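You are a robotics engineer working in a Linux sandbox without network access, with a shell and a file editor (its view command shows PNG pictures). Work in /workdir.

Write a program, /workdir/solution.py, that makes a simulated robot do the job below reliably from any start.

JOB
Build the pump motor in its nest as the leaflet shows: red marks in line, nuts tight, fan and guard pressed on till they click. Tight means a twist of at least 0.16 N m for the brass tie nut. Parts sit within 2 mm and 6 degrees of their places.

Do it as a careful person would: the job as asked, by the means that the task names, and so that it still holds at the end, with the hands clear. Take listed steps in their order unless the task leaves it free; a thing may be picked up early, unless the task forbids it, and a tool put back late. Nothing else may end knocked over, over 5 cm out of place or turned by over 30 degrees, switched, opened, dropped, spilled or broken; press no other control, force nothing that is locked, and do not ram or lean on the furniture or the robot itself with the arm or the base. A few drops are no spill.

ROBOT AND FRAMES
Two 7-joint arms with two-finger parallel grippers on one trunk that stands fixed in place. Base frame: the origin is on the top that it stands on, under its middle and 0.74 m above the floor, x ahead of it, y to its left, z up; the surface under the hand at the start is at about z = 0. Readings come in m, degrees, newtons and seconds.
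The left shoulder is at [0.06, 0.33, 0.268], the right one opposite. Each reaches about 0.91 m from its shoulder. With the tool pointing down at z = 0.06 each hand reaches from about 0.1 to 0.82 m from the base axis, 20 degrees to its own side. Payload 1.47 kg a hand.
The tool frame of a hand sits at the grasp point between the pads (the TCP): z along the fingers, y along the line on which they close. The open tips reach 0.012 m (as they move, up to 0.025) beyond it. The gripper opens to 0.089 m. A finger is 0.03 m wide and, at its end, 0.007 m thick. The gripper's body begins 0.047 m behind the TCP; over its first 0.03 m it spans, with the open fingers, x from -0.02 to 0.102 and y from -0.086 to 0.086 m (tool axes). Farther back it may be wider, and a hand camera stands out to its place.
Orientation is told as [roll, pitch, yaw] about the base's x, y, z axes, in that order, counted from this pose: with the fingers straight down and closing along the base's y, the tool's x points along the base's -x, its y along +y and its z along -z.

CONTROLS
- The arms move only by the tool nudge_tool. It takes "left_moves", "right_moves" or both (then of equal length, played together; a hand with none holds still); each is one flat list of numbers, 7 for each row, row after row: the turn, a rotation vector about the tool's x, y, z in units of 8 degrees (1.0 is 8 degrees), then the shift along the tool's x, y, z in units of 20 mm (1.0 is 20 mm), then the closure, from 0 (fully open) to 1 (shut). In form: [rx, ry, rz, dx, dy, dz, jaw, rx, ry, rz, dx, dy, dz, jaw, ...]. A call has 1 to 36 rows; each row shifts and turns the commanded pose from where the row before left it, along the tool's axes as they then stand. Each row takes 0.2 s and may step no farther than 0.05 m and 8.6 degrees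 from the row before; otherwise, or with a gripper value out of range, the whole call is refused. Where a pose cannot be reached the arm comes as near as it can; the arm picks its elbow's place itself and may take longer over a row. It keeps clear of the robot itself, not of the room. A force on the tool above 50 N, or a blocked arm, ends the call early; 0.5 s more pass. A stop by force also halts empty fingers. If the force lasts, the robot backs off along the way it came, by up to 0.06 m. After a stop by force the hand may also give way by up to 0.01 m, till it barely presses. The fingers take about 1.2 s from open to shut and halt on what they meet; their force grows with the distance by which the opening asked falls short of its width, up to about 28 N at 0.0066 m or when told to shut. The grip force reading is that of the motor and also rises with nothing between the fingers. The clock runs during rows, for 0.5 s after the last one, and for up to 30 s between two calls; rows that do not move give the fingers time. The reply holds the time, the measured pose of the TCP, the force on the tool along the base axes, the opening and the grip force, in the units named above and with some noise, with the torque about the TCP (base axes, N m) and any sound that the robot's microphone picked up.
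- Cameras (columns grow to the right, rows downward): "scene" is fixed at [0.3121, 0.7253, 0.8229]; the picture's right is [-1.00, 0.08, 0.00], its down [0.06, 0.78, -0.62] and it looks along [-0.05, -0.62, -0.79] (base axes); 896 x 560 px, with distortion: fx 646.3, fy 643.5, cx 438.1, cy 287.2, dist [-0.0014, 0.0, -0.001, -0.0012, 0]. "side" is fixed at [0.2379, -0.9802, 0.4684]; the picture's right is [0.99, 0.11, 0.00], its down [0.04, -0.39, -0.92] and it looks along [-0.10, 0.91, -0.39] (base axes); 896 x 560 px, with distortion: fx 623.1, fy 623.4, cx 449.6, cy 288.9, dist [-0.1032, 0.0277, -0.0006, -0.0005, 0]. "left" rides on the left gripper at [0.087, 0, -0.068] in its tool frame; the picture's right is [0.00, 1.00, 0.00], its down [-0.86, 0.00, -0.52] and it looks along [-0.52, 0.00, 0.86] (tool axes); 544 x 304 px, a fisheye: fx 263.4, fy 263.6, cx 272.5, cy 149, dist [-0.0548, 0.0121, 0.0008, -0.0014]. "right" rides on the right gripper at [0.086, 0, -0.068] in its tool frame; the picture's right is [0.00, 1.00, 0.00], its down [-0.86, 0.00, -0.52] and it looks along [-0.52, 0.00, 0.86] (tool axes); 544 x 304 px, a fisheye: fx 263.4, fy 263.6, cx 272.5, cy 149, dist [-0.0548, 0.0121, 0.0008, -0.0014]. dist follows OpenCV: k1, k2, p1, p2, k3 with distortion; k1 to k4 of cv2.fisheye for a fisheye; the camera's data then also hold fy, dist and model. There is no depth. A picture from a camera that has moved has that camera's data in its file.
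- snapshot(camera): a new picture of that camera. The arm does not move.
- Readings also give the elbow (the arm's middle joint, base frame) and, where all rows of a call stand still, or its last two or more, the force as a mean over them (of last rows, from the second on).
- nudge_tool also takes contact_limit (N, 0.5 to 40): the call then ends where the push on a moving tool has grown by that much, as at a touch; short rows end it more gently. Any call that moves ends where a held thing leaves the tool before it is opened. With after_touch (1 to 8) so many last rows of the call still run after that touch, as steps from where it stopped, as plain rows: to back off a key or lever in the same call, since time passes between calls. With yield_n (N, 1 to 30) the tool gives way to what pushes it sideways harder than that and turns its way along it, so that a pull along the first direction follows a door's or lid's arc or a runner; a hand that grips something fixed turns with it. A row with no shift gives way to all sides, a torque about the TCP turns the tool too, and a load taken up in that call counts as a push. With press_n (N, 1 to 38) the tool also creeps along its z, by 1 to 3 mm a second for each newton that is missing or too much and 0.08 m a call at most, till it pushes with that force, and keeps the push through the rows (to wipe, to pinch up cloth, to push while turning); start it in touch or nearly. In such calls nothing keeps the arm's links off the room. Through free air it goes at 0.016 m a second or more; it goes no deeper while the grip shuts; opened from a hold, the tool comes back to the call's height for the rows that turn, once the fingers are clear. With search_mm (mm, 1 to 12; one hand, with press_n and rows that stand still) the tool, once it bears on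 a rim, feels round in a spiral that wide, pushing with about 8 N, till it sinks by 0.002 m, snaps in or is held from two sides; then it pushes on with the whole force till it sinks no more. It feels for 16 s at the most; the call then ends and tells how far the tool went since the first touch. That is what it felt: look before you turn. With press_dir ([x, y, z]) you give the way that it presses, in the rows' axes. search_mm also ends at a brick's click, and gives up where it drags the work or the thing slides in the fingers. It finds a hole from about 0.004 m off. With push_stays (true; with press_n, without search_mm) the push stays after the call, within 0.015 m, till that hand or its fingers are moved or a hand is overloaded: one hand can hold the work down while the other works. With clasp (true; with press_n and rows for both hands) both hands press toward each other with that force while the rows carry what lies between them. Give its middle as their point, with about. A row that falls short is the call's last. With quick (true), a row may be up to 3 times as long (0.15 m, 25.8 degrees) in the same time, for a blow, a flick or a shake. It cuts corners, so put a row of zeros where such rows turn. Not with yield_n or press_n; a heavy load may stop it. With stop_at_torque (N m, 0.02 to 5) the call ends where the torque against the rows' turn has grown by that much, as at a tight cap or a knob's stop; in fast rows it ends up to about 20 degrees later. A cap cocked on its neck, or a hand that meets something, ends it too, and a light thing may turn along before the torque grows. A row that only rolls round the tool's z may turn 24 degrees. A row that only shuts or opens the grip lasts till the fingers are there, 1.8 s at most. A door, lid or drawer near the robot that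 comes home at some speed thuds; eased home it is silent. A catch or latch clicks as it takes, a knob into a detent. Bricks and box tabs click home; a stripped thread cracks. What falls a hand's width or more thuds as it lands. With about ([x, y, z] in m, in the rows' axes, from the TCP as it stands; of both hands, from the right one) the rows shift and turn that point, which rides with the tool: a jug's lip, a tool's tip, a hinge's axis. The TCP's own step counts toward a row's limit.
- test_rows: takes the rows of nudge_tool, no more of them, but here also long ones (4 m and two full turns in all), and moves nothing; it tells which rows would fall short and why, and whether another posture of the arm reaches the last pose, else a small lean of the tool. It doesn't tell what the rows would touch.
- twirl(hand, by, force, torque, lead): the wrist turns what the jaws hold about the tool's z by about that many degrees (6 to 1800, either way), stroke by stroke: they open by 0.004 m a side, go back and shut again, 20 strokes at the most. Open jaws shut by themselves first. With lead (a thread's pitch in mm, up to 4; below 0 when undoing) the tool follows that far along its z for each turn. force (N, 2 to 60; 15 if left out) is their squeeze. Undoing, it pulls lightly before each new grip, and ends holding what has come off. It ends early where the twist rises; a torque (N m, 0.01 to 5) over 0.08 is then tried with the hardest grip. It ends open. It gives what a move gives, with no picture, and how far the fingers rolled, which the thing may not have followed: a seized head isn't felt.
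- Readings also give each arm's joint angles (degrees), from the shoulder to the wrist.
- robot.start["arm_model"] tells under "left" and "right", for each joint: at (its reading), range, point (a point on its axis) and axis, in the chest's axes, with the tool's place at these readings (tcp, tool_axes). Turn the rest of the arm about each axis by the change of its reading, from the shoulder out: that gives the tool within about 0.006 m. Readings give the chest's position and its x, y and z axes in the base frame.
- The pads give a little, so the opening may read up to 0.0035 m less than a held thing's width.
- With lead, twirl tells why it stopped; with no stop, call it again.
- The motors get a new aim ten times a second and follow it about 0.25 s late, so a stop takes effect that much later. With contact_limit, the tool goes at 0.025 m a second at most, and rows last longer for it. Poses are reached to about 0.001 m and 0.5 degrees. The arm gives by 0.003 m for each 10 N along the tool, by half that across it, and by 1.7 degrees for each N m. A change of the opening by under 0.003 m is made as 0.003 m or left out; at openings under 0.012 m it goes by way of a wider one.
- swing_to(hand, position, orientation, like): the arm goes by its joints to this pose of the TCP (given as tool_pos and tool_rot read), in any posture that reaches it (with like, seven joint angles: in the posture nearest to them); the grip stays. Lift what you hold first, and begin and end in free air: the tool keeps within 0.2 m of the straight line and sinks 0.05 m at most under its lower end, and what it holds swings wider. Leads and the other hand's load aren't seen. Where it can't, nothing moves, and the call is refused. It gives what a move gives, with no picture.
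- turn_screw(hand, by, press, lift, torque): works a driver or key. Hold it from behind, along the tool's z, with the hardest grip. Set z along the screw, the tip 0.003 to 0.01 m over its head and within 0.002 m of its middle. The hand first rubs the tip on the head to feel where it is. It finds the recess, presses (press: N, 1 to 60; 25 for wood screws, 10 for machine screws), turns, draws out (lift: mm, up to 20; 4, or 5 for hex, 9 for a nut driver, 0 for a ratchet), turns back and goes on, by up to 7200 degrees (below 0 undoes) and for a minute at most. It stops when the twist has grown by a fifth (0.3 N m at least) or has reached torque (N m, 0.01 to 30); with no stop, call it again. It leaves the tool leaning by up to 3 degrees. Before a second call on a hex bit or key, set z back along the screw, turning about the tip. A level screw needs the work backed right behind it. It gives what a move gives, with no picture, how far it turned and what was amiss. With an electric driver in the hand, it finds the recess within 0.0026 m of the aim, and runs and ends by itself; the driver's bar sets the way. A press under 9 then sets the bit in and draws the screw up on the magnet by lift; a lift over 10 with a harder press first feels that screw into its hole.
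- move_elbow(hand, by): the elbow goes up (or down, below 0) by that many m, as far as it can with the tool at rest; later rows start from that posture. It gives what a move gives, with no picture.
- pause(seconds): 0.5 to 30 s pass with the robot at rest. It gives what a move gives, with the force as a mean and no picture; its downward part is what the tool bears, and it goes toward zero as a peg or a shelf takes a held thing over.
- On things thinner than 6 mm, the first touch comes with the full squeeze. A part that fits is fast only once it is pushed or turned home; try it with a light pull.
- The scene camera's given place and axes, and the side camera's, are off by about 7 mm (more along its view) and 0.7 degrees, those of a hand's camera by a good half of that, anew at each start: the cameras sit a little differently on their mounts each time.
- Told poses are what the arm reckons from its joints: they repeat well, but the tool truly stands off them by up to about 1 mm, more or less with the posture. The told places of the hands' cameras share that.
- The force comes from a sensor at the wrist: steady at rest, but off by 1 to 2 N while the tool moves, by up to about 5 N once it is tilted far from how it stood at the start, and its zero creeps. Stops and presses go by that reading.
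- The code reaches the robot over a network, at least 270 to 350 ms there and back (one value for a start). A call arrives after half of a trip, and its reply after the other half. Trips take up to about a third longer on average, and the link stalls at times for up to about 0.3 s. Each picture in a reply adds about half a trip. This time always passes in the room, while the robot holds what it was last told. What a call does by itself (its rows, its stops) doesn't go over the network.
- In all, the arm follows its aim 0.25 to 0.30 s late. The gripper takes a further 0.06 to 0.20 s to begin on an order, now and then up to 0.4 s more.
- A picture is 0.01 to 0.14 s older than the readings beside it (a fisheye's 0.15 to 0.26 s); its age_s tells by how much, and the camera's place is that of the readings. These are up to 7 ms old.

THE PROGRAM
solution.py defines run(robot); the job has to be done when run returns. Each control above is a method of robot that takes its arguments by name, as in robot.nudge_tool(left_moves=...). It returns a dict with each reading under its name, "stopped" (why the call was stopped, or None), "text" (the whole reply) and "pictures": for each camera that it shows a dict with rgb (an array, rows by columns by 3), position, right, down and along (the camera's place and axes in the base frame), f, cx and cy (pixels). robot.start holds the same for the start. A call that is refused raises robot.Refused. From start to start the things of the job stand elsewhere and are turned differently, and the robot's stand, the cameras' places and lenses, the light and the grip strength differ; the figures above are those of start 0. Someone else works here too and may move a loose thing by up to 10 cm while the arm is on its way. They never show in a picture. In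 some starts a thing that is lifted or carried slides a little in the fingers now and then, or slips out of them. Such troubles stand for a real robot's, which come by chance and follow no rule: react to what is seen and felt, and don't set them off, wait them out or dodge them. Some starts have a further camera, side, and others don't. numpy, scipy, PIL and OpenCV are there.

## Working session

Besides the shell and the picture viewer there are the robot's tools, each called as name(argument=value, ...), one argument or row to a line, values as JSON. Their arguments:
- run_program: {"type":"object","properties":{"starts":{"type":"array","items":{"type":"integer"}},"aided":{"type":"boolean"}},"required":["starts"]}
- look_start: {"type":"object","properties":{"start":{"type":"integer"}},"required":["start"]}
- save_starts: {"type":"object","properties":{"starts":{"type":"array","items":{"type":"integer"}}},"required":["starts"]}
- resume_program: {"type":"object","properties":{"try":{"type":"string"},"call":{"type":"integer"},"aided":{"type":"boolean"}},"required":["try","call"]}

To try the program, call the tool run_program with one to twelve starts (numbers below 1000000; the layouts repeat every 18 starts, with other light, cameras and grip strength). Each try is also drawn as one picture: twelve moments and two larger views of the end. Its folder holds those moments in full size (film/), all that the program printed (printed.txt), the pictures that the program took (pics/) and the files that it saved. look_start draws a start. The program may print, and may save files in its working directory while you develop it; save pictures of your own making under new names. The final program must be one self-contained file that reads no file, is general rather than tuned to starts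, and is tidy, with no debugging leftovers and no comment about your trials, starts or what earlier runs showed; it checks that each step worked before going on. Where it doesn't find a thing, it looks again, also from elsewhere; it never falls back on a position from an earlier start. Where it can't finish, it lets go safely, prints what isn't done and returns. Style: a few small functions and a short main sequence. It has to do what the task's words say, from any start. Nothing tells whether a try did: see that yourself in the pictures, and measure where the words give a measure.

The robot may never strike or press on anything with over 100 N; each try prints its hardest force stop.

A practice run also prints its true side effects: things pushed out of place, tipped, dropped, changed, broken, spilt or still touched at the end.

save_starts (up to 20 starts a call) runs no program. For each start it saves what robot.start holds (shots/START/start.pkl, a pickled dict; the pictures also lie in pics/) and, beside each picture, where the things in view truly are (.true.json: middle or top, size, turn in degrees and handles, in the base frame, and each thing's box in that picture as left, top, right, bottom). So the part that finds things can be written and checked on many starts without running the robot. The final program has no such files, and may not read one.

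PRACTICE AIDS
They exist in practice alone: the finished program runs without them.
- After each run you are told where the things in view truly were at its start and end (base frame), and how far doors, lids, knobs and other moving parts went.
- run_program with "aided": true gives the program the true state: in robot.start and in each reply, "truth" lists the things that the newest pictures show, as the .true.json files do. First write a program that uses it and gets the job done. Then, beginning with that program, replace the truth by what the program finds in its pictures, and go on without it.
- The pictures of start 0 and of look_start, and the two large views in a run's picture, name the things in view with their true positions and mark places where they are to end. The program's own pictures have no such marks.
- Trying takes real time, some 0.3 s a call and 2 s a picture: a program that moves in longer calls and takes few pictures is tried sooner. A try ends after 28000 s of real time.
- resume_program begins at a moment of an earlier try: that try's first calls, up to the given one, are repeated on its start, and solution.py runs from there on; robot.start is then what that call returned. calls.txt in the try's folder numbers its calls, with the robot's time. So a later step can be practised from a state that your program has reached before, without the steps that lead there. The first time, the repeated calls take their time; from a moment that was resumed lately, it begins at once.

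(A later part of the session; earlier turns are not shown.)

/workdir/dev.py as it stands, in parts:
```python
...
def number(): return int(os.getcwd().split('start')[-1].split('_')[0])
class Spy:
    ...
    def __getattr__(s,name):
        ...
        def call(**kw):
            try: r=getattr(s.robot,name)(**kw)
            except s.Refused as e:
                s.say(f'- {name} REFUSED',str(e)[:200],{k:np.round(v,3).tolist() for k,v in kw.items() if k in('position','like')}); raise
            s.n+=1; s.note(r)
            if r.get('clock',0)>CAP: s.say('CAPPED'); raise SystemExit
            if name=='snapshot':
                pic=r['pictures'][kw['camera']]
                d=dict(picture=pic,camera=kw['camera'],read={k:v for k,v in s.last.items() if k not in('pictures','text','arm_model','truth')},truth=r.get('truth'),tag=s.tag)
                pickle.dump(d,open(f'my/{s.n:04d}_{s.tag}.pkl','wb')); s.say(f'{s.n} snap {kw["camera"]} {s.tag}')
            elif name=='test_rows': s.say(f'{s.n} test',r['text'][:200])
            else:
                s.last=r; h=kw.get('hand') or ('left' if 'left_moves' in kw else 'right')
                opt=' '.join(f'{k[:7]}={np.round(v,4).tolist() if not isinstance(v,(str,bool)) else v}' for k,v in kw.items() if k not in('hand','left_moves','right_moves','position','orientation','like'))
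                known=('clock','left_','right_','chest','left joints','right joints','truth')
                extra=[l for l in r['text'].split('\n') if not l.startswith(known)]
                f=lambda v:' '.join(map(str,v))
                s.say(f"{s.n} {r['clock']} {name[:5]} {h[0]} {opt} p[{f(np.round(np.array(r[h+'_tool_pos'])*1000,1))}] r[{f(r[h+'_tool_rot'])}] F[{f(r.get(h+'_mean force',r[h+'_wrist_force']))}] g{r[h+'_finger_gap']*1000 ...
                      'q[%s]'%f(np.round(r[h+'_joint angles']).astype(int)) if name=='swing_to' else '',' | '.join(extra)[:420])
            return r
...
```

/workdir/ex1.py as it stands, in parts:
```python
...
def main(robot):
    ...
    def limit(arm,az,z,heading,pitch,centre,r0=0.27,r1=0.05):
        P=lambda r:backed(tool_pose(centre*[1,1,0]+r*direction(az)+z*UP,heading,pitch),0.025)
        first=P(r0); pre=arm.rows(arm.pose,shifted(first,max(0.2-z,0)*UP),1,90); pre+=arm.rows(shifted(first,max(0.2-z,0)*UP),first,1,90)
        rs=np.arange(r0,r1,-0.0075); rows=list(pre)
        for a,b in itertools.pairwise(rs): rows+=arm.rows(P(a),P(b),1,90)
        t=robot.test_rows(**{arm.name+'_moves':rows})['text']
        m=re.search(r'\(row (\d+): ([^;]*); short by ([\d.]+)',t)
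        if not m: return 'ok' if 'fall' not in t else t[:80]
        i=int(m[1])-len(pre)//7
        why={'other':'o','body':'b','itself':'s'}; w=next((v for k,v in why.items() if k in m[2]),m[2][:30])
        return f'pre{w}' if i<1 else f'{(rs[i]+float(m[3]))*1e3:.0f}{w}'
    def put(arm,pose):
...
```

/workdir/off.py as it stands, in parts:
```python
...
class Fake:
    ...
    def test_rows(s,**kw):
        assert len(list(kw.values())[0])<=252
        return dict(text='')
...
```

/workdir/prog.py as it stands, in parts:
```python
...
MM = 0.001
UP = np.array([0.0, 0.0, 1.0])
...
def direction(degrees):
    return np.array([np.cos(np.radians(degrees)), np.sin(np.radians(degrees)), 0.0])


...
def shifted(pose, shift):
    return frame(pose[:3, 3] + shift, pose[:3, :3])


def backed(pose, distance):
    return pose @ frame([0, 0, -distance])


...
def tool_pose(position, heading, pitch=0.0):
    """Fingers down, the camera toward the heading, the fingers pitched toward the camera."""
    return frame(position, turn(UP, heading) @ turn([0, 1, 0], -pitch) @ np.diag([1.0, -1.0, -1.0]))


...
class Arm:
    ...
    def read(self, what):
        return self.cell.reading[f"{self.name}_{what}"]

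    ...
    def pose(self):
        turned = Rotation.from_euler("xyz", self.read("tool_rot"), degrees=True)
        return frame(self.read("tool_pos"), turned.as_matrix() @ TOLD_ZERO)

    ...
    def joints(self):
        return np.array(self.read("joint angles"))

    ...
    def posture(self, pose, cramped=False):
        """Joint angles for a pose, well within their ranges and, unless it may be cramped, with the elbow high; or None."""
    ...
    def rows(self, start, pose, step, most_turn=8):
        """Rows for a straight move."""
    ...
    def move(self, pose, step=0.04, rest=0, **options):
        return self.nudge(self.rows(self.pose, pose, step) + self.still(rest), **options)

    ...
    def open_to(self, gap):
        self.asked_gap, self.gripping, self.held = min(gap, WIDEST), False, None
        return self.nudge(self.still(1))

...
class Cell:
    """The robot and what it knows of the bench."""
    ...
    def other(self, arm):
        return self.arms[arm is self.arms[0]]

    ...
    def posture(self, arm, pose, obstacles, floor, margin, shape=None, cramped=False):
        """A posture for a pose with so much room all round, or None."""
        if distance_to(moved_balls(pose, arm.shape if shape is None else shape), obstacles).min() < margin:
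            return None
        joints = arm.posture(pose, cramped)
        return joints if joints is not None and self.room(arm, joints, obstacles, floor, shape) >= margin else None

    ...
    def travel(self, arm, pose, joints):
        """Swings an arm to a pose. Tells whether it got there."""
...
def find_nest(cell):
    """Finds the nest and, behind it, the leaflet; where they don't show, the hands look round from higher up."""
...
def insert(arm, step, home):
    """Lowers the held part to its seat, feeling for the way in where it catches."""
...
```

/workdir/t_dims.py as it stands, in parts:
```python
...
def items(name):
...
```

View /workdir/runs/019_start88/film.png

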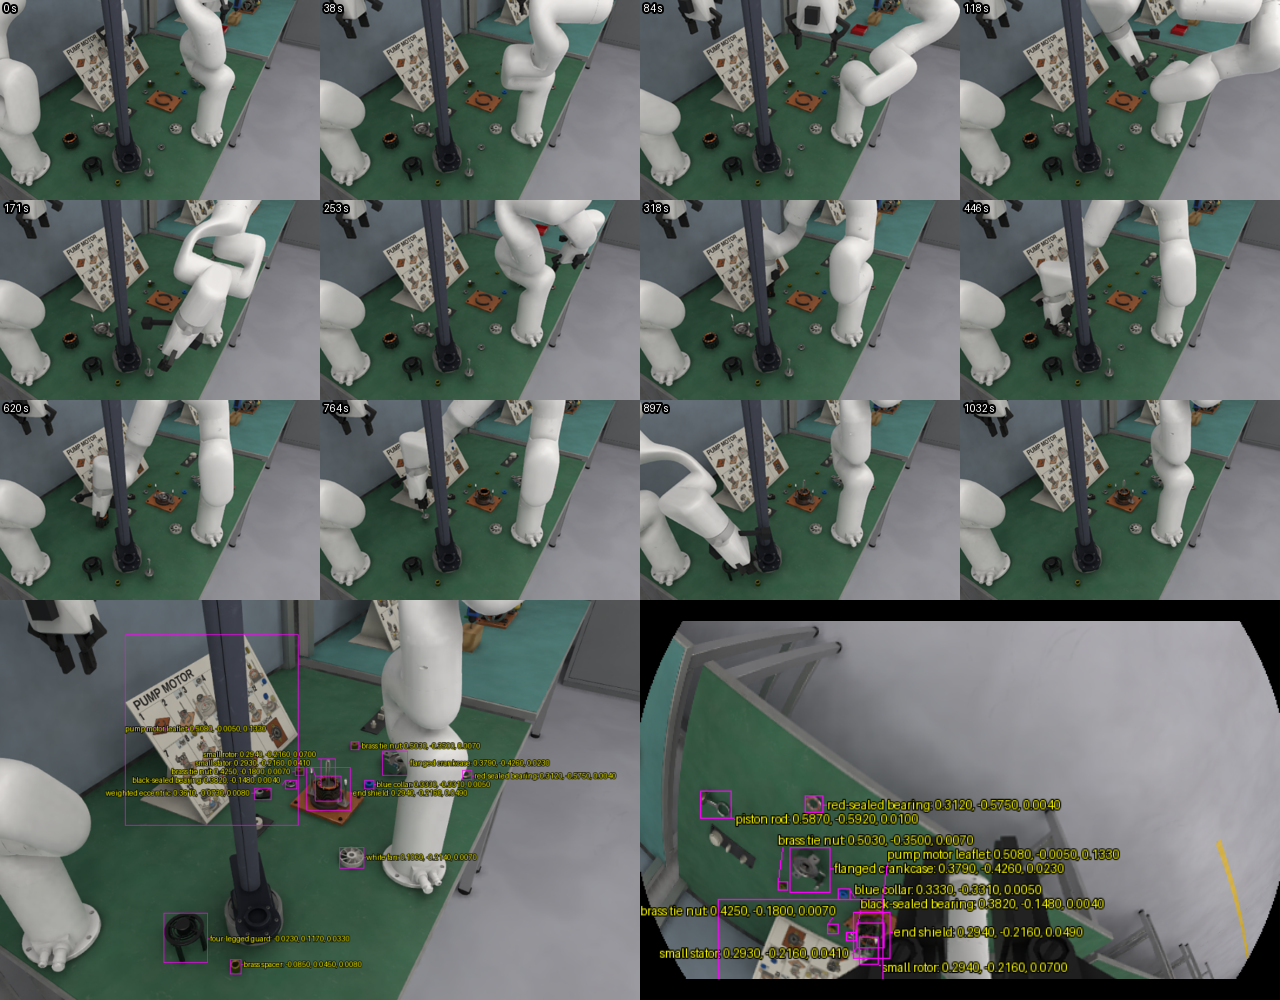

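```bash
cd /workdir; cat > /tmp/tail.sh <<'E'
sed -n "/^== $2 at/,\$p" runs/$1/log.txt | sed 's/ hand would fall short//; s/the arm would meet//; s/posture of the arm reaches the la.*/P/; s/no clear posture.*/NO/; s/ F\[.*\] g/ g/' | cut -c1-150
E
sh /tmp/tail.sh 019_start75 s7 | head -40; echo; sh /tmp/tail.sh 019_start83 s6 | head -30; echo;  sh /tmp/tail.sh 019_start86 s1 | head -50
```

```text
== s7 at call 444 cpu 58
445 866.8 nudge l  p[273.1 193.5 173.0] r[0.5 0.7 -29.5] g36.5  
446 test left: row 10, 11, 12 (row 10:  the robot's body; short by 0.006 m and 0.0 degrees; NO
447 test every row is in reach
448 test left: row 10, 11, 12 (row 10:  the robot's body; short by 0.01 m and 0.0 degrees; NO
449 test every row is in reach
450 test left: row 10, 11, 12 (row 10:  the robot's body; short by 0.005 m and 0.0 degrees; NO
451 test every row is in reach
452 test left: row 10, 11, 12 (row 10:  the robot's body; short by 0.009 m and 0.0 degrees; NO
453 test every row is in reach
454 test left: row 10, 11, 12 (row 10:  the robot's body; short by 0.011 m and 0.0 degrees; NO
455 test every row is in reach
456 test left: row 10, 11, 12 (row 10:  the robot's body; short by 0.014 m and 0.0 degrees; NO
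457 test every row is in reach
458 test left: row 10, 11, 12 (row 10:  the robot's body; short by 0.015 m and 0.0 degrees; NO
459 test every row is in reach
460 test left: row 12 (row 12:  the robot's body; short by 0.037 m and 0.0 degrees; NO
461 test every row is in reach
462 test left: row 12 (row 12:  the robot's body; short by 0.047 m and 0.0 degrees; NO
463 test every row is in reach
464 875.0 nudge r  p[341.7 -227.2 379.7] r[-0.2 0.1 -70.0] g36.7  
465 877.7 swing l  p[337.0 528.7 293.4] r[-0.2 -3.5 126.8] g36.5 q[-18 -28 -12 132 -10 76 -80] 
466 880.5 swing l  p[23.0 748.3 379.7] r[0.1 -0.2 -85.2] g36.5 q[-91 -10 -3 103 0 88 0] 
467 test right: row 12 (row 12:  the robot's body; short by 0.043 m and 0.0 degrees; NO
468 test every row is in reach
469 test left: row 10, 11, 12 (row 10:  the robot's body; short by 0.013 m and 0.0 degrees; NO
470 test every row is in reach
471 test left: row 10, 11, 12 (row 10:  the robot's body; short by 0.015 m and 0.0 degrees; NO
472 test every row is in reach
473 test right: row 10, 11, 12 (row 10:  the other arm; short by 0.019 m and 0.0 degrees; NO
474 test every row is in reach
475 test left: row 12 (row 12:  the robot's body; short by 0.016 m and 0.0 degrees; NO
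476 test every row is in reach
477 test every row is in reach
478 888.8 swing l  p[340.4 369.9 121.5] r[-0.4 60.1 29.4] g36.5 q[-42 26 26 115 4 99 -164] 
479 test left: row 11 (row 11:  the robot's body; short by 0.012 m and 0.0 degrees; NO
480 test left: row 10, 11, 12 (row 10:  the robot's body; short by 0.011 m and 0.0 degrees; NO
481 test every row is in reach
482 test left: row 10, 11, 12 (row 10:  the robot's body; short by 0.014 m and 0.0 degrees; NO
483 test every row is in reach

== s6 at call 426 cpu 52
427 836.9 nudge l  p[251.6 199.9 176.2] r[0.0 0.3 1.6] g36.1  
428 test left: row 11, 12 (row 11:  the robot's body; short by 0.047 m and 0.0 degrees; NO
429 test every row is in reach
430 test left: row 10, 11, 12 (row 10:  the robot's body; short by 0.01 m and 0.0 degrees; NO
431 test every row is in reach
432 839.9 nudge r  p[23.1 -749.0 380.0] r[0.0 0.1 85.1] g36.4  
433 842.8 swing l  p[349.6 479.2 296.5] r[0.6 2.2 135.6] g36.1 q[-36 -30 5 134 5 77 -77] 
434 845.4 swing l  p[22.8 748.7 380.7] r[0.0 0.1 -84.8] g36.1 q[-91 -11 -3 103 -1 87 1] 
435 test every row is in reach
436 848.1 swing r  p[190.4 -608.9 268.7] r[0.0 0.1 90.2] g36.4 q[-64 -34 0 141 0 73 25] 
437 850.1 swing r  p[203.8 -417.7 361.0] r[-0.2 0.0 84.3] g36.4 q[-32 -60 0 138 0 102 64] 
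438 853.0 swing r  p[438.5 -197.1 290.7] r[25.0 -1.2 -112.0] g36.4 q[28 -27 1 138 -24 56 -28] 
439 856.0 swing r  p[42.3 180.4 125.2] r[-0.4 -30.0 75.2] g36.4 q[90 6 0 139 -49 10 -119] 
440 test right: row 6 (row 6:  the robot's body; short by 0.021 m and 0.0 degrees; NO
441 859.0 swing r  p[464.7 -221.6 308.3] r[20.1 -15.5 -83.4] g36.4 q[25 -24 0 133 -24 58 -64] 
442 861.4 swing r  p[199.6 -446.3 408.2] r[-0.1 0.1 148.5] g36.4 q[-38 -53 -1 127 0 106 -7] 
443 863.6 swing r  p[22.0 -748.6 380.0] r[-0.4 -0.2 85.0] g36.4 q[-91 -10 -4 103 0 88 0] 
444 test left: row 9, 10, 11, 12 (row 9:  the robot's body; short by 0.045 m and 14.0 degrees; NO
445 test left: row 9 (row 9:  the robot's body; short by 0.045 m and 14.0 degrees; another P
446 868.6 swing l  p[343.9 655.3 388.9] r[0.0 0.1 -107.2] g36.1 q[-46 -8 -3 99 0 89 24] 
447 870.6 swing l  p[503.2 348.4 396.1] r[0.1 0.0 -129.5] g36.1 q[-3 -5 0 95 0 90 48] 
448 873.6 swing l  p[162.3 179.0 408.2] r[0.2 -0.1 132.1] g36.1 q[54 -53 1 127 1 106 7] 
449 875.9 swing l  p[-21.5 165.3 391.1] r[0.2 0.1 132.1] g36.1 q[111 -54 2 131 2 104 65] 
450 877.5 swing l  p[-80.7 188.0 396.9] r[-0.1 0.1 128.2] g36.1 q[134 -51 0 128 0 103 83] 
451 880.3 swing l  p[-2.0 216.7 124.5] r[0.3 -40.0 59.6] g36.1 q[120 -22 -1 159 0 83 0] 
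452 test left: row 2, 3, 4, 5, 6, 7 (row 2:  the robot's body; short by 0.005 m and 0.0 degrees; NO
453 test left: row 11, 12 (row 11:  the robot's body; short by 0.049 m and 0.0 degrees; another P
454 test every row is in reach
455 885.8 swing l  p[-74.1 170.8 360.1] r[0.1 -0.1 144.3] g36.1 q[134 -52 -2 135 -2 97 97] 

== s1 at call 237 cpu 50
238 437.2 nudge l  p[184.2 157.2 163.0] r[0.0 0.5 -178.3] g41.5  
239 test left: row 12 (row 12:  the robot's body; short by 0.019 m and 0.0 degrees; NO
240 test every row is in reach
241 441.2 nudge r  p[22.9 -748.7 380.0] r[0.1 -0.2 84.9] g36.9  
242 443.4 swing l  p[338.2 334.8 255.6] r[-1.8 2.3 -143.5] g41.5 q[17 -42 -12 147 -11 74 47] 
243 445.7 swing l  p[288.8 591.5 330.5] r[-2.9 1.1 -112.6] g41.5 q[-38 -26 -7 125 -6 81 24] 
244 448.6 swing l  p[24.4 748.0 379.6] r[-0.1 -0.2 -85.3] g41.5 q[-91 -10 -3 103 -1 87 0] 
245 test every row is in reach
246 451.2 swing r  p[440.9 -572.1 307.8] r[0.0 -0.2 -168.2] g36.9 q[-32 -5 0 110 0 76 -44] 
247 453.4 swing r  p[464.8 -96.3 234.5] r[0.1 -0.3 -61.7] g36.9 q[2 -1 28 117 0 64 -88] 
248 456.2 swing r  p[41.9 139.4 162.2] r[-0.2 0.0 44.8] g36.9 q[86 4 6 123 -1 53 -132] 
249 test every row is in reach
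250 459.2 nudge r contact=10 p[46.7 179.8 162.4] r[-0.1 0.0 45.2] g36.9  
OVER nut right rank 0 lean 0 heading -135 crowd 0.0
251 460.2 nudge r  p[46.7 179.6 162.3] r[-0.1 0.0 45.2] g36.9  
252 snap right takeblack
CONFIRM 1.91 nut [45.9 178.9 -0.1] y-0 t0 ERR -0.1,-0.1,-0.1
253 465.4 nudge r contact=10 p[47.2 180.4 69.1] r[0.3 0.2 45.2] g36.9  
254 466.5 nudge r  p[47.1 180.4 69.2] r[0.3 0.2 45.2] g36.9  
255 snap right takeblack
CONFIRM 1.78 nut [46.2 178.9 0.2] y-0 t0 ERR 0.2,-0.1,0.2
256 469.1 nudge r contact=5 p[45.8 179.0 38.7] r[0.0 -0.4 44.7] g36.9  
257 471.0 nudge r contact=5 p[46.4 178.8 29.7] r[0.1 0.2 45.1] g36.9  
258 472.9 nudge r  p[46.4 178.9 29.6] r[0.0 0.2 45.0] g20.8  
259 474.4 nudge r  p[46.5 178.6 69.5] r[0.0 0.2 45.0] g20.8  
260 476.6 nudge r  p[47.3 180.0 163.3] r[0.0 0.2 45.0] g20.8  
261 478.1 nudge r  p[42.7 138.4 161.5] r[0.0 0.2 45.0] g20.8  
TAKEN right nut [42.7 138.4 132.1] y-0 t0 ERR 0.7,0.4,0.1
262 test every row is in reach
263 482.2 swing r  p[339.8 -49.5 162.4] r[0.0 0.1 -134.9] g20.8 q[47 -9 -2 138 0 51 0] 
264 test every row is in reach
265 483.5 nudge r  p[339.8 -49.5 162.5] r[0.0 0.1 -134.8] g20.8  
266 snap right asidenut
267 488.7 nudge r contact=10 p[340.8 -49.9 69.3] r[-0.2 0.5 -135.3] g20.8  
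268 490.8 nudge r contact=10 p[340.0 -49.5 43.7] r[0.0 0.0 -135.3] g20.8  
269 495.6 nudge r contact=3 p[339.8 -49.6 29.6] r[0.0 0.1 -134.8] g20.8  stopped in row 20 (right hand): the force on the tool changed by as much as w
270 497.3 nudge r  p[339.8 -49.6 29.5] r[0.0 0.0 -134.8] g36.9  
271 498.7 nudge r  p[340.1 -49.8 69.6] r[0.0 0.1 -134.8] g36.9  
272 501.0 nudge r  p[339.5 -49.8 162.4] r[0.0 0.1 -134.8] g36.9  
273 504.0 swing r  p[445.1 -510.2 268.9] r[-0.1 0.2 155.3] g36.9 q[-22 -10 -3 121 0 69 0] 
274 506.4 swing r  p[22.4 -748.1 380.5] r[0.0 -0.2 85.2] g36.9 q[-91 -10 -4 103 -1 88 0] 
275 test left: row 12 (row 12:  the robot's body; short by 0.02 m and 0.0 degrees; NO
276 test every row is in reach
PRINT STOPPED no hand can get at the black-sealed bearing 1
== end at call 276 cpu 52
```

```bash
cd /workdir; grep "^4[46][068] test" runs/019_start75/log.txt | head -3 | cut -c1-300; cat > ex2.py <<'E'
import re,numpy as np
from prog import *
from dev import number
def main(robot):
    cell=Cell(robot); find_nest(cell); out=open('log.txt','w'); n=number()
    def say(*a): print(*a,file=out,flush=True)
    def limit(arm,az,z,heading,pitch,centre,r0=0.16,r1=0.02,full=False):
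        P=lambda r:backed(tool_pose(centre*[1,1,0]+r*direction(az)+z*UP,heading,pitch),0.025)
        first=P(r0); pre=arm.rows(arm.pose,shifted(first,max(0.2-z,0)*UP),1,90); pre+=arm.rows(shifted(first,max(0.2-z,0)*UP),first,1,90)
        rs=np.arange(r0,r1,-0.005); rows=list(pre)
        for a,b in itertools.pairwise(rs): rows+=arm.rows(P(a),P(b),1,90)
        t=robot.test_rows(**{arm.name+'_moves':rows})['text']
        if full: return t
        m=re.search(r'\(row (\d+): ([^;]*); short by ([\d.]+)',t)
        if not m: return 'ok' if 'fall' not in t else t[:80]
        i=int(m[1])-len(pre)//7
        why={'other':'o','body':'b','itself':'s'}; w=next((v for k,v in why.items() if k in m[2]),m[2][:12])
        return f'pre{w}' if i<1 else f'{(rs[i]+float(m[3]))*1e3:.0f}{w}'
    def put(arm,pose):
        j=arm.posture(pose); ok=j is not None and cell.travel(arm,pose,j)
        if not ok: say('put failed',arm.name,pose[:3,3].round(2))
        return ok
    L,R=cell.arms; k=n//18; arm,other=(L,R) if k%2==0 else (R,L); s=arm.side
    put(other,tool_pose(other.shoulder*[1,1,0]+0.42*direction(-s*95)+0.38*UP,-s*95)); arm.open_to(0.02)
    if k<4:
        for az in ((0,-30,-60,-90,-120,-150),(15,45,75,100,125,150))[k//2]:
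            a=-s*az
            if not put(arm,tool_pose(arm.shoulder*[1,1,0]+0.2*direction(a)+0.2*UP,a,-35)): continue
            say('foot',arm.name,'az',a,[limit(arm,a,z,a,-35,arm.shoulder) for z in (0.011,0.03,0.07,0.12,0.16)],'p-20',limit(arm,a,0.007,a,-20,arm.shoulder),'p-25',limit(arm,a,0.008,a,-25,arm.shoulder))
            if az in (0,15):
                arm.asked_gap=0.089; say(' rows open, hand narrow',limit(arm,a,0.011,a,-35,arm.shoulder)); arm.open_to(0.089); say(' both open',limit(arm,a,0.011,a,-35,arm.shoulder))
                arm.asked_gap=0.02; say(' rows narrow, hand open',limit(arm,a,0.011,a,-35,arm.shoulder)); arm.open_to(0.02); say(limit(arm,a,0.011,a,-35,arm.shoulder,full=True))
    elif k<6:
        for az in (0,30,60,90,120,150):
            a=s*az
            if not put(arm,tool_pose(0.17*direction(a)+0.2*UP,a,-30)): continue
            say('mast',arm.name,'az',a,[limit(arm,a,z,a,-30,np.zeros(3)) for z in (0.011,0.04,0.07,0.1,0.13,0.17)],'vertical',limit(arm,a,0.003,a,0,np.zeros(3)),'p-15',limit(arm,a,0.006,a,-15,np.zeros(3)))
    else:
        for r,lean,z0,az in ((0.154,-10,0.02,63),(0.156,0,0.082,47),(0.185,0,0.004,20),(0.1,-20,0.008,0)):
            a=-s*az; P=lambda z:backed(tool_pose(arm.shoulder*[1,1,0]+r*direction(a)+z*UP,a,lean),0.025)
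            if not put(arm,shifted(P(0.17),0.05*direction(a))): continue
            arm.move(P(0.17)); say('descent',r,lean)
            for z in np.arange(0.13,max(z0,0.03)-0.001,-0.012):
                t=arm.move(P(z),5*MM,contact_limit=5); say(round(z,3),t['clock'],arm.pose[:3,3].round(3),arm.joints.round(),arm.read('elbow'),t['stopped'])
            arm.move(P(0.17),0.015); say('up',arm.joints.round()); arm.move(shifted(P(0.17),0.05*direction(a)))
E
cp solution.py /tmp/sol_wrap.py; cat > solution.py <<'E'
import sys; sys.path.insert(0,'/workdir')
import ex2
def run(robot): ex2.main(robot)
E
python - <<'E'
s=open('/workdir/dev.py').read()
s=s.replace("if name=='swing_to' else ''","if name=='swing_to' or abs(r[h+'_joint angles'][2])>12 else ''").replace("r['text'][:200])","r['text'][:330])")
open('/workdir/dev.py','w').write(s)
E
```

```text
446 test left hand would fall short: row 10, 11, 12 (row 10: the arm would meet the robot's body; short by 0.006 m and 0.0 degrees; no clear posture reaches the last pose from here)
448 test left hand would fall short: row 10, 11, 12 (row 10: the arm would meet the robot's body; short by 0.01 m and 0.0 degrees; no clear posture reaches the last pose from here)
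460 test left hand would fall short: row 12 (row 12: the arm would meet the robot's body; short by 0.037 m and 0.0 degrees; no clear posture reaches the last pose from here)
```

run_program(
  starts=[9,27,45,63,81,99,117],
  aided=true,
)

```text
start 9: the program ran to its end; ended at 38 s after 57 calls; force stops 0; side effects: none; picture: runs/020_start9/film.png
truly, at the start (base frame, m): end shield middle [0.125, 0.118, 0.039], turned -14.0 degrees; black-sealed bearing middle [0.223, 0.411, 0.004], turned -39.0 degrees; black-sealed bearing middle [0.138, 0.244, 0.004], turned -28.0 degrees; small stator middle [0.37, 0.494, 0.023], turned 75.0 degrees; small rotor middle [0.431, 0.294, 0.053], turned -74.0 degrees; brass spacer middle [0.316, 0.259, 0.008], turned 50.0 degrees; flanged crankcase middle [0.14, -0.036, 0.023], turned -80.0 degrees; weighted eccentric middle [0.243, -0.206, 0.008], turned -29.0 degrees; red-sealed bearing middle [0.367, 0.058, 0.004], turned -167.0 degrees; piston rod middle [0.019, -0.153, 0.01], turned 131.0 degrees; blue collar middle [0.389, -0.426, 0.005], turned -120.0 degrees; brass tie nut middle [0.396, -0.077, 0.007], turned 75.0 degrees; brass tie nut middle [0.345, -0.187, 0.007], turned -44.0 degrees; white fan middle [0.223, 0.259, 0.007], turned 101.0 degrees; four-legged guard middle [0.251, 0.158, 0.033], turned -129.0 degrees; pump motor leaflet middle [0.594, 0.028, 0.133], turned -87.0 degrees
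truly, at the end (base frame, m): end shield middle [0.125, 0.118, 0.039], turned -14.0 degrees; black-sealed bearing middle [0.223, 0.411, 0.004], turned -39.0 degrees; black-sealed bearing middle [0.138, 0.244, 0.004], turned -28.0 degrees; small stator middle [0.37, 0.494, 0.023], turned 75.0 degrees; small rotor middle [0.431, 0.294, 0.053], turned -74.0 degrees; brass spacer middle [0.316, 0.259, 0.008], turned 50.0 degrees; flanged crankcase middle [0.14, -0.036, 0.023], turned -80.0 degrees; weighted eccentric middle [0.243, -0.206, 0.008], turned -29.0 degrees; red-sealed bearing middle [0.367, 0.058, 0.004], turned -167.0 degrees; piston rod middle [0.019, -0.153, 0.01], turned 131.0 degrees; blue collar middle [0.389, -0.426, 0.005], turned -120.0 degrees; brass tie nut middle [0.396, -0.077, 0.007], turned 75.0 degrees; brass tie nut middle [0.345, -0.187, 0.007], turned -44.0 degrees; white fan middle [0.223, 0.259, 0.007], turned 101.0 degrees; four-legged guard middle [0.251, 0.158, 0.033], turned -129.0 degrees; electric cross screwdriver middle [0.261, -1.06, 0.159], turned -90.0 degrees

start 27: the program ran to its end; ended at 41 s after 57 calls; force stops 0; side effects: none; picture: runs/020_start27/film.png
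truly, at the start (base frame, m): end shield middle [0.125, 0.118, 0.039], turned -14.0 degrees; black-sealed bearing middle [0.223, 0.411, 0.004], turned -39.0 degrees; black-sealed bearing middle [0.138, 0.244, 0.004], turned -28.0 degrees; small stator middle [0.369, 0.494, 0.023], turned 75.0 degrees; small rotor middle [0.431, 0.294, 0.053], turned -73.0 degrees; brass spacer middle [0.316, 0.259, 0.008], turned 50.0 degrees; flanged crankcase middle [0.14, -0.036, 0.023], turned -80.0 degrees; weighted eccentric middle [0.243, -0.206, 0.008], turned -29.0 degrees; red-sealed bearing middle [0.367, 0.058, 0.004], turned -167.0 degrees; piston rod middle [0.019, -0.153, 0.01], turned 131.0 degrees; blue collar middle [0.389, -0.426, 0.005], turned -120.0 degrees; brass tie nut middle [0.396, -0.076, 0.007], turned 75.0 degrees; brass tie nut middle [0.345, -0.187, 0.007], turned -44.0 degrees; white fan middle [0.223, 0.259, 0.007], turned 101.0 degrees; four-legged guard middle [0.251, 0.158, 0.033], turned -129.0 degrees; pump motor leaflet middle [0.594, 0.028, 0.133], turned -87.0 degrees
truly, at the end (base frame, m): end shield middle [0.125, 0.118, 0.039], turned -14.0 degrees; black-sealed bearing middle [0.223, 0.411, 0.004], turned -39.0 degrees; black-sealed bearing middle [0.138, 0.244, 0.004], turned -28.0 degrees; small stator middle [0.369, 0.494, 0.023], turned 75.0 degrees; small rotor middle [0.431, 0.294, 0.053], turned -73.0 degrees; brass spacer middle [0.316, 0.259, 0.008], turned 50.0 degrees; flanged crankcase middle [0.14, -0.036, 0.023], turned -80.0 degrees; weighted eccentric middle [0.243, -0.206, 0.008], turned -29.0 degrees; red-sealed bearing middle [0.367, 0.058, 0.004], turned -167.0 degrees; piston rod middle [0.019, -0.153,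 0.01], turned 131.0 degrees; blue collar middle [0.389, -0.426, 0.005], turned -120.0 degrees; brass tie nut middle [0.396, -0.076, 0.007], turned 75.0 degrees; brass tie nut middle [0.345, -0.187, 0.007], turned -44.0 degrees; white fan middle [0.223, 0.259, 0.007], turned 101.0 degrees; four-legged guard middle [0.251, 0.158, 0.033], turned -129.0 degrees

start 45: the program ran to its end; ended at 43 s after 52 calls; force stops 0; side effects: none; picture: runs/020_start45/film.png
truly, at the start (base frame, m): end shield middle [0.125, 0.118, 0.039], turned -14.0 degrees; black-sealed bearing middle [0.223, 0.411, 0.004], turned -39.0 degrees; black-sealed bearing middle [0.138, 0.244, 0.004], turned -28.0 degrees; small stator middle [0.37, 0.494, 0.023], turned 75.0 degrees; small rotor middle [0.431, 0.294, 0.053], turned -74.0 degrees; brass spacer middle [0.316, 0.259, 0.008], turned 50.0 degrees; flanged crankcase middle [0.14, -0.036, 0.023], turned -80.0 degrees; weighted eccentric middle [0.243, -0.206, 0.008], turned -29.0 degrees; red-sealed bearing middle [0.367, 0.058, 0.004], turned -167.0 degrees; piston rod middle [0.019, -0.153, 0.01], turned 131.0 degrees; blue collar middle [0.389, -0.426, 0.005], turned -120.0 degrees; brass tie nut middle [0.396, -0.077, 0.007], turned 75.0 degrees; brass tie nut middle [0.345, -0.187, 0.007], turned -44.0 degrees; white fan middle [0.223, 0.259, 0.007], turned 101.0 degrees; four-legged guard middle [0.251, 0.158, 0.033], turned -129.0 degrees; pump motor leaflet middle [0.594, 0.028, 0.133], turned -87.0 degrees
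truly, at the end (base frame, m): end shield middle [0.125, 0.118, 0.039], turned -14.0 degrees; black-sealed bearing middle [0.223, 0.411, 0.004], turned -39.0 degrees; black-sealed bearing middle [0.138, 0.244, 0.004], turned -28.0 degrees; small stator middle [0.37, 0.494, 0.023], turned 75.0 degrees; small rotor middle [0.431, 0.294, 0.053], turned -74.0 degrees; brass spacer middle [0.316, 0.259, 0.008], turned 50.0 degrees; flanged crankcase middle [0.14, -0.036, 0.023], turned -80.0 degrees; weighted eccentric middle [0.243, -0.206, 0.008], turned -29.0 degrees; red-sealed bearing middle [0.367, 0.058, 0.004], turned -167.0 degrees; piston rod middle [0.019, -0.153, 0.01], turned 131.0 degrees; blue collar middle [0.389, -0.426, 0.005], turned -120.0 degrees; brass tie nut middle [0.396, -0.077, 0.007], turned 75.0 degrees; brass tie nut middle [0.345, -0.187, 0.007], turned -44.0 degrees; white fan middle [0.223, 0.259, 0.007], turned 101.0 degrees; four-legged guard middle [0.251, 0.158, 0.033], turned -129.0 degrees; electric cross screwdriver middle [0.261, -1.06, 0.159], turned -90.0 degrees

start 63: the program ran to its end; ended at 49 s after 54 calls; force stops 0; side effects: none; picture: runs/020_start63/film.png
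truly, at the start (base frame, m): end shield middle [0.125, 0.118, 0.039], turned -14.0 degrees; black-sealed bearing middle [0.223, 0.411, 0.004], turned -39.0 degrees; black-sealed bearing middle [0.138, 0.244, 0.004], turned -28.0 degrees; small stator middle [0.37, 0.494, 0.023], turned 75.0 degrees; small rotor middle [0.431, 0.294, 0.053], turned -74.0 degrees; brass spacer middle [0.316, 0.259, 0.008], turned 50.0 degrees; flanged crankcase middle [0.14, -0.036, 0.023], turned -80.0 degrees; weighted eccentric middle [0.243, -0.206, 0.008], turned -29.0 degrees; red-sealed bearing middle [0.367, 0.058, 0.004], turned -167.0 degrees; piston rod middle [0.019, -0.153, 0.01], turned 131.0 degrees; blue collar middle [0.389, -0.426, 0.005], turned -120.0 degrees; brass tie nut middle [0.396, -0.077, 0.007], turned 75.0 degrees; brass tie nut middle [0.345, -0.187, 0.007], turned -44.0 degrees; white fan middle [0.223, 0.259, 0.007], turned 101.0 degrees; four-legged guard middle [0.251, 0.158, 0.033], turned -129.0 degrees; pump motor leaflet middle [0.594, 0.028, 0.133], turned -87.0 degrees
truly, at the end (base frame, m): end shield middle [0.125, 0.118, 0.039], turned -14.0 degrees; black-sealed bearing middle [0.223, 0.411, 0.004], turned -39.0 degrees; black-sealed bearing middle [0.138, 0.244, 0.004], turned -28.0 degrees; small stator middle [0.37, 0.494, 0.023], turned 75.0 degrees; small rotor middle [0.431, 0.294, 0.053], turned -74.0 degrees; brass spacer middle [0.316, 0.259, 0.008], turned 50.0 degrees; flanged crankcase middle [0.14, -0.036, 0.023], turned -80.0 degrees; weighted eccentric middle [0.243, -0.206, 0.008], turned -29.0 degrees; red-sealed bearing middle [0.367, 0.058, 0.004], turned -167.0 degrees; piston rod middle [0.019, -0.153, 0.01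], turned 131.0 degrees; blue collar middle [0.389, -0.426, 0.005], turned -120.0 degrees; brass tie nut middle [0.396, -0.077, 0.007], turned 75.0 degrees; brass tie nut middle [0.345, -0.187, 0.007], turned -44.0 degrees; white fan middle [0.223, 0.259, 0.007], turned 101.0 degrees; four-legged guard middle [0.251, 0.158, 0.033], turned -129.0 degrees

start 81: the program ran to its end; ended at 40 s after 42 calls; force stops 0; side effects: none; picture: runs/020_start81/film.png
truly, at the start (base frame, m): end shield middle [0.125, 0.118, 0.039], turned -14.0 degrees; black-sealed bearing middle [0.223, 0.411, 0.004], turned -39.0 degrees; black-sealed bearing middle [0.138, 0.244, 0.004], turned -28.0 degrees; small stator middle [0.37, 0.494, 0.023], turned 75.0 degrees; small rotor middle [0.431, 0.294, 0.053], turned -74.0 degrees; brass spacer middle [0.316, 0.259, 0.008], turned 50.0 degrees; flanged crankcase middle [0.14, -0.036, 0.023], turned -80.0 degrees; weighted eccentric middle [0.243, -0.206, 0.008], turned -29.0 degrees; red-sealed bearing middle [0.367, 0.058, 0.004], turned -167.0 degrees; piston rod middle [0.019, -0.153, 0.01], turned 131.0 degrees; blue collar middle [0.389, -0.426, 0.005], turned -120.0 degrees; brass tie nut middle [0.396, -0.077, 0.007], turned 75.0 degrees; brass tie nut middle [0.345, -0.187, 0.007], turned -44.0 degrees; white fan middle [0.223, 0.259, 0.007], turned 101.0 degrees; four-legged guard middle [0.251, 0.158, 0.033], turned -129.0 degrees; pump motor leaflet middle [0.594, 0.028, 0.133], turned -87.0 degrees
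truly, at the end (base frame, m): end shield middle [0.125, 0.118, 0.039], turned -14.0 degrees; black-sealed bearing middle [0.223, 0.411, 0.004], turned -39.0 degrees; black-sealed bearing middle [0.138, 0.244, 0.004], turned -28.0 degrees; small stator middle [0.37, 0.494, 0.023], turned 75.0 degrees; small rotor middle [0.431, 0.294, 0.053], turned -74.0 degrees; brass spacer middle [0.316, 0.259, 0.008], turned 50.0 degrees; flanged crankcase middle [0.14, -0.036, 0.023], turned -80.0 degrees; weighted eccentric middle [0.243, -0.206, 0.008], turned -29.0 degrees; red-sealed bearing middle [0.367, 0.058, 0.004], turned -167.0 degrees; piston rod middle [0.019, -0.153, 0.01], turned 131.0 degrees; blue collar middle [0.389, -0.426, 0.005], turned -120.0 degrees; brass tie nut middle [0.396, -0.077, 0.007], turned 75.0 degrees; brass tie nut middle [0.345, -0.187, 0.007], turned -44.0 degrees; white fan middle [0.223, 0.259, 0.007], turned 101.0 degrees; four-legged guard middle [0.251, 0.158, 0.033], turned -129.0 degrees; electric cross screwdriver middle [0.261, -1.06, 0.159], turned -90.0 degrees

start 99: the program ran to its end; ended at 37 s after 42 calls; force stops 0; side effects: none; picture: runs/020_start99/film.png
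truly, at the start (base frame, m): end shield middle [0.125, 0.118, 0.039], turned -14.0 degrees; black-sealed bearing middle [0.223, 0.411, 0.004], turned -39.0 degrees; black-sealed bearing middle [0.138, 0.244, 0.004], turned -28.0 degrees; small stator middle [0.37, 0.494, 0.023], turned 75.0 degrees; small rotor middle [0.431, 0.294, 0.053], turned -74.0 degrees; brass spacer middle [0.316, 0.259, 0.008], turned 50.0 degrees; flanged crankcase middle [0.14, -0.036, 0.023], turned -80.0 degrees; weighted eccentric middle [0.243, -0.206, 0.008], turned -29.0 degrees; red-sealed bearing middle [0.367, 0.058, 0.004], turned -167.0 degrees; piston rod middle [0.019, -0.153, 0.01], turned 131.0 degrees; blue collar middle [0.389, -0.426, 0.005], turned -120.0 degrees; brass tie nut middle [0.396, -0.077, 0.007], turned 75.0 degrees; brass tie nut middle [0.345, -0.187, 0.007], turned -44.0 degrees; white fan middle [0.223, 0.259, 0.007], turned 101.0 degrees; four-legged guard middle [0.251, 0.158, 0.033], turned -129.0 degrees; pump motor leaflet middle [0.594, 0.028, 0.133], turned -87.0 degrees
truly, at the end (base frame, m): end shield middle [0.125, 0.118, 0.039], turned -14.0 degrees; black-sealed bearing middle [0.223, 0.411, 0.004], turned -39.0 degrees; black-sealed bearing middle [0.138, 0.244, 0.004], turned -28.0 degrees; small stator middle [0.37, 0.494, 0.023], turned 75.0 degrees; small rotor middle [0.431, 0.294, 0.053], turned -74.0 degrees; brass spacer middle [0.316, 0.259, 0.008], turned 50.0 degrees; flanged crankcase middle [0.14, -0.036, 0.023], turned -80.0 degrees; weighted eccentric middle [0.243, -0.206, 0.008], turned -29.0 degrees; red-sealed bearing middle [0.367, 0.058, 0.004], turned -167.0 degrees; piston rod middle [0.019, -0.153, 0.01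], turned 131.0 degrees; blue collar middle [0.389, -0.426, 0.005], turned -120.0 degrees; brass tie nut middle [0.396, -0.077, 0.007], turned 75.0 degrees; brass tie nut middle [0.345, -0.187, 0.007], turned -44.0 degrees; white fan middle [0.223, 0.259, 0.007], turned 101.0 degrees; four-legged guard middle [0.251, 0.158, 0.033], turned -129.0 degrees

start 117: the program ran to its end; ended at 92 s after 51 calls; force stops 0; side effects: none; picture: runs/020_start117/film.png
truly, at the start (base frame, m): end shield middle [0.125, 0.118, 0.039], turned -14.0 degrees; black-sealed bearing middle [0.223, 0.411, 0.004], turned -39.0 degrees; black-sealed bearing middle [0.138, 0.244, 0.004], turned -28.0 degrees; small stator middle [0.37, 0.494, 0.023], turned 75.0 degrees; small rotor middle [0.431, 0.294, 0.053], turned -74.0 degrees; brass spacer middle [0.316, 0.259, 0.008], turned 50.0 degrees; flanged crankcase middle [0.14, -0.036, 0.023], turned -80.0 degrees; weighted eccentric middle [0.243, -0.206, 0.008], turned -29.0 degrees; red-sealed bearing middle [0.367, 0.058, 0.004], turned -167.0 degrees; piston rod middle [0.019, -0.153, 0.01], turned 131.0 degrees; blue collar middle [0.389, -0.426, 0.005], turned -120.0 degrees; brass tie nut middle [0.396, -0.077, 0.007], turned 75.0 degrees; brass tie nut middle [0.345, -0.187, 0.007], turned -44.0 degrees; white fan middle [0.223, 0.259, 0.007], turned 101.0 degrees; four-legged guard middle [0.251, 0.158, 0.033], turned -129.0 degrees; pump motor leaflet middle [0.594, 0.028, 0.133], turned -87.0 degrees
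truly, at the end (base frame, m): end shield middle [0.125, 0.118, 0.039], turned -14.0 degrees; black-sealed bearing middle [0.223, 0.411, 0.004], turned -39.0 degrees; black-sealed bearing middle [0.138, 0.244, 0.004], turned -28.0 degrees; small stator middle [0.37, 0.494, 0.023], turned 75.0 degrees; small rotor middle [0.431, 0.294, 0.053], turned -74.0 degrees; brass spacer middle [0.316, 0.259, 0.008], turned 50.0 degrees; flanged crankcase middle [0.14, -0.036, 0.023], turned -80.0 degrees; weighted eccentric middle [0.243, -0.206, 0.008], turned -29.0 degrees; red-sealed bearing middle [0.367, 0.058, 0.004], turned -167.0 degrees; piston rod middle [0.019, -0.153, 0.01], turned 131.0 degrees; blue collar middle [0.389, -0.426, 0.005], turned -120.0 degrees; brass tie nut middle [0.396, -0.077, 0.007], turned 75.0 degrees; brass tie nut middle [0.345, -0.187, 0.007], turned -44.0 degrees; white fan middle [0.223, 0.259, 0.007], turned 101.0 degrees; four-legged guard middle [0.191, 0.205, 0.029], turned -129.0 degrees; electric cross screwdriver middle [0.261, -1.06, 0.159], turned -90.0 degrees
```

```bash
cd /workdir; cp /tmp/sol_wrap.py solution.py; for s in 9 27 45 63 81 99 117; do echo "== $s"; cut -c1-220 runs/020_start$s/log.txt; done
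```

```text
== 9
foot left az -0.0 ['86b', '96b', '96b', '85b', '80b'] p-20 89b p-25 87joint 4 at i
 rows open, hand narrow 86b
 both open 70b
 rows narrow, hand open 70b
left hand would fall short: row 18, 19, 20, 21, 22, 23, 24, 25, 26, 27, 28, 29, 30 (row 18: the arm would meet the robot's body; short by 0.006 m and 0.0 degrees; no clear posture reaches the last pose from here)
foot left az 30.0 ['84b', '95b', '95b', '86b', '83b'] p-20 89b p-25 86joint 4 at i
foot left az 60.0 ['79b', '89b', '89b', '84b', '80b'] p-20 86b p-25 85joint 4 at i
foot left az 90.0 ['72b', '82b', '82b', '79b', '75b'] p-20 82b p-25 72b
foot left az 120.0 ['83b', '93b', '93b', '78b', '75b'] p-20 91b p-25 84b
foot left az 150.0 ['93b', '103b', '103b', '83b', '80b'] p-20 96b p-25 94b
== 27
foot right az 0.0 ['88b', '98b', '98b', '86b', '83b'] p-20 91b p-25 89b
 rows open, hand narrow 88b
 both open 71b
 rows narrow, hand open 71b
right hand would fall short: row 18, 19, 20, 21, 22, 23, 24, 25, 26, 27, 28, 29, 30 (row 18: the arm would meet the robot's body; short by 0.008 m and 0.0 degrees; no clear posture reaches the last pose from here)
foot right az -30.0 ['86b', '96b', '96b', '86b', '80b'] p-20 89b p-25 87joint 4 at i
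foot right az -60.0 ['79b', '89b', '89b', '84b', '80b'] p-20 86b p-25 84b
foot right az -90.0 ['69b', '80b', '80b', '78b', '75b'] p-20 81b p-25 71b
foot right az -120.0 ['83b', '93b', '92b', '78b', '75b'] p-20 91b p-25 84joint 4 at i
foot right az -150.0 ['93b', '103b', '103b', '83b', '80b'] p-20 96b p-25 94b
== 45
foot left az -15.0 ['88b', '98b', '97b', '85b', '79b'] p-20 90b p-25 89b
 rows open, hand narrow 88b
 both open 75b
 rows narrow, hand open 75b
left hand would fall short: row 17, 18, 19, 20, 21, 22, 23, 24, 25, 26, 27, 28, 29, 30 (row 17: the arm would meet the robot's body; short by 0.003 m and 0.0 degrees; no clear posture reaches the last pose from here)
foot left az -45.0 ['84b', '94b', '94b', '82b', '78b'] p-20 87b p-25 85b
foot left az -75.0 ['76b', '86b', '86b', '77b', '78b'] p-20 79b p-25 84b
put failed left [0.03 0.13 0.2 ]
foot left az -125.0 ['88b', '98b', '98b', '84b', '84b'] p-20 90b p-25 89b
foot left az -150.0 ['96b', '106b', '106b', '86b', '84b'] p-20 102joint 1, 4 a p-25 97b
== 63
foot right az 15.0 ['88b', '97b', '97b', '85b', '80b'] p-20 91b p-25 89b
 rows open, hand narrow 88b
 both open 74b
 rows narrow, hand open 74b
right hand would fall short: row 18, 19, 20, 21, 22, 23, 24, 25, 26, 27, 28, 29, 30 (row 18: the arm would meet the robot's body; short by 0.008 m and 0.0 degrees; no clear posture reaches the last pose from here)
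foot right az 45.0 ['84b', '93b', '93b', '81b', '75b'] p-20 87b p-25 85joint 4 at i
foot right az 75.0 ['76b', '86b', '86b', '76b', '75b'] p-20 79b p-25 84b
put failed right [ 0.03 -0.13  0.2 ]
foot right az 125.0 ['88b', '98b', '98b', '85b', '84b'] p-20 91b p-25 89b
foot right az 150.0 ['94b', '104b', '105b', '86b', '85b'] p-20 109b p-25 96b
== 81
mast left az 0.0 ['59b', '65b', '44b', '27b', 'ok', 'ok'] vertical 72b p-15 62b
mast left az 30.0 ['61b', '66b', '45b', '29b', 'ok', 'ok'] vertical 73b p-15 63b
put failed left [0.09 0.15 0.2 ]
put failed left [0.   0.17 0.2 ]
mast left az 120.0 ['60b', '65b', '44b', '32b', '38b', '43b'] vertical 82b p-15 62b
mast left az 150.0 ['59b', '65b', '44b', '42b', '49b', '55b'] vertical 92b p-15 62b
== 99
mast right az -0.0 ['60b', '66b', '44b', '27b', 'ok', 'ok'] vertical 73b p-15 62b
mast right az -30.0 ['59b', '66b', '44b', '31b', 'ok', 'ok'] vertical 72b p-15 62b
put failed right [ 0.09 -0.15  0.2 ]
put failed right [ 0.   -0.17  0.2 ]
mast right az -120.0 ['58b', '65b', '44b', '32b', '37b', '43b'] vertical 82b p-15 61b
mast right az -150.0 ['60b', '65b', '44b', '42b', '48b', '55b'] vertical 92b p-15 62b
== 117
descent 0.154 -10
0.13 16.8 [0.132 0.189 0.155] [ 61. -58.   1. 170.   1.  78.  -2.] [-0.0458, 0.5219, 0.4691] None
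0.118 18.3 [0.132 0.189 0.143] [ 62. -57.   2. 172.   1.  75.  -1.] [-0.0452, 0.5201, 0.4721] None
0.106 19.8 [0.132 0.189 0.131] [ 61. -56.   2. 173.   2.  73.  -1.] [-0.0439, 0.5159, 0.476] None
0.094 21.3 [0.133 0.189 0.119] [ 61. -54.   2. 175.   2.  70.  -2.] [-0.0421, 0.512, 0.481] None
0.082 22.8 [0.131 0.189 0.106] [ 61. -54.   2. 177.   2.  67.  -1.] [-0.0401, 0.5089, 0.4841] None
0.07 24.3 [0.132 0.189 0.094] [ 62. -51.   2. 178.   2.  63.  -1.] [-0.034, 0.4991, 0.4941] None
0.058 25.8 [0.133 0.189 0.083] [ 61. -49.   2. 179.   2.  60.  -1.] [-0.031, 0.4908, 0.5011] None
0.046 27.3 [0.132 0.188 0.071] [ 61. -46.   3. 180.   2.  56.  -1.] [-0.0251, 0.4822, 0.509] None
0.034 28.8 [0.132 0.189 0.059] [ 61. -43.   2. 181.   2.  52.  -2.] [-0.019, 0.4692, 0.5191] None
up [ 61. -59.   2. 164.   1.  85.  -1.]
descent 0.156 0
0.13 38.5 [0.167 0.216 0.155] [ 46. -74.   1. 176.   1.  79.  -1.] [-0.1259, 0.5221, 0.3999] None
0.118 40.0 [0.166 0.216 0.143] [ 46. -76.   1. 179.   1.  77.  -1.] [-0.129, 0.5239, 0.3899] None
0.106 41.6 [0.166 0.216 0.131] [ 46. -76.   1. 181.   1.  75.  -1.] [-0.129, 0.5241, 0.3911] None
0.094 43.4 [0.167 0.216 0.12 ] [ 70. -81. -30. 181. -30.  80.  23.] [-0.0131, 0.604, 0.3579] None
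0.082 44.9 [0.166 0.216 0.106] [ 81. -88. -45. 181. -45.  87.  34.] [0.05, 0.6227, 0.318] None
up [ 91. -86. -30. 168. -30.  97.  38.]
descent 0.185 0
0.13 55.0 [0.234 0.267 0.155] [ 20. -64.   0. 174.   0.  70.  -0.] [-0.166, 0.4089, 0.445] None
0.118 56.4 [0.234 0.267 0.143] [ 20. -63.   0. 175.   1.  68.  -1.] [-0.1638, 0.4091, 0.448] None
0.106 58.0 [0.235 0.267 0.131] [ 20. -62.   0. 177.   1.  65.  -1.] [-0.16, 0.4069, 0.4529] None
0.094 59.5 [0.234 0.266 0.119] [ 20. -61.   1. 178.   1.  62.  -0.] [-0.157, 0.406, 0.4569] None
0.082 61.0 [0.235 0.267 0.107] [ 20. -58.   1. 180.   1.  59.  -0.] [-0.1491, 0.4029, 0.467] None
0.07 62.6 [0.233 0.266 0.095] [  5. -60.  23. 181.  23.  59. -15.] [-0.1689, 0.331, 0.458] None
0.058 63.9 [0.234 0.267 0.094] [  4. -60.  24. 181.  24.  59. -16.] [-0.1697, 0.326, 0.4569] None
0.046 65.1 [0.234 0.267 0.094] [  4. -60.  24. 181.  24.  59. -16.] [-0.1697, 0.326, 0.4569] None
0.034 66.2 [0.234 0.267 0.094] [  4. -60.  24. 181.  24.  59. -16.] [-0.1697, 0.326, 0.4569] None
up [ -0. -67.  16. 167.  16.  80. -16.]
descent 0.1 -20
0.13 75.2 [0.168 0.33  0.154] [ -0. -59.   0. 170.   0.  89.   0.] [-0.1649, 0.3292, 0.4631] None
0.118 76.7 [0.169 0.33  0.141] [ -0. -58.   0. 172.   0.  86.  -0.] [-0.162, 0.3301, 0.4671] None
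0.106 78.2 [0.168 0.33  0.13 ] [  0. -58.   0. 174.   0.  84.   0.] [-0.162, 0.3301, 0.4671] None
0.094 79.8 [0.169 0.33  0.118] [ -0. -57.   0. 176.   0.  81.   0.] [-0.156, 0.3287, 0.473] None
0.082 81.3 [0.169 0.329 0.105] [  0. -54.   0. 177.   0.  78.  -0.] [-0.148, 0.33, 0.4809] None
0.07 82.8 [0.168 0.33  0.094] [ -0. -54.  -0. 179.   0.  75.  -1.] [-0.146, 0.3291, 0.483] None
0.058 84.4 [0.168 0.33  0.081] [  0. -51.   0. 180.   0.  71.   0.] [-0.1331, 0.33, 0.4952] None
0.046 85.9 [0.17 0.33 0.07] [  0. -48.   0. 180.   0.  67.   0.] [-0.121, 0.33, 0.505] None
0.034 87.4 [0.168 0.33  0.058] [ 17. -47. -26. 181. -20.  66.  14.] [-0.109, 0.405, 0.501] None
up [ 21. -64. -17. 164. -10.  98.  17.]
```

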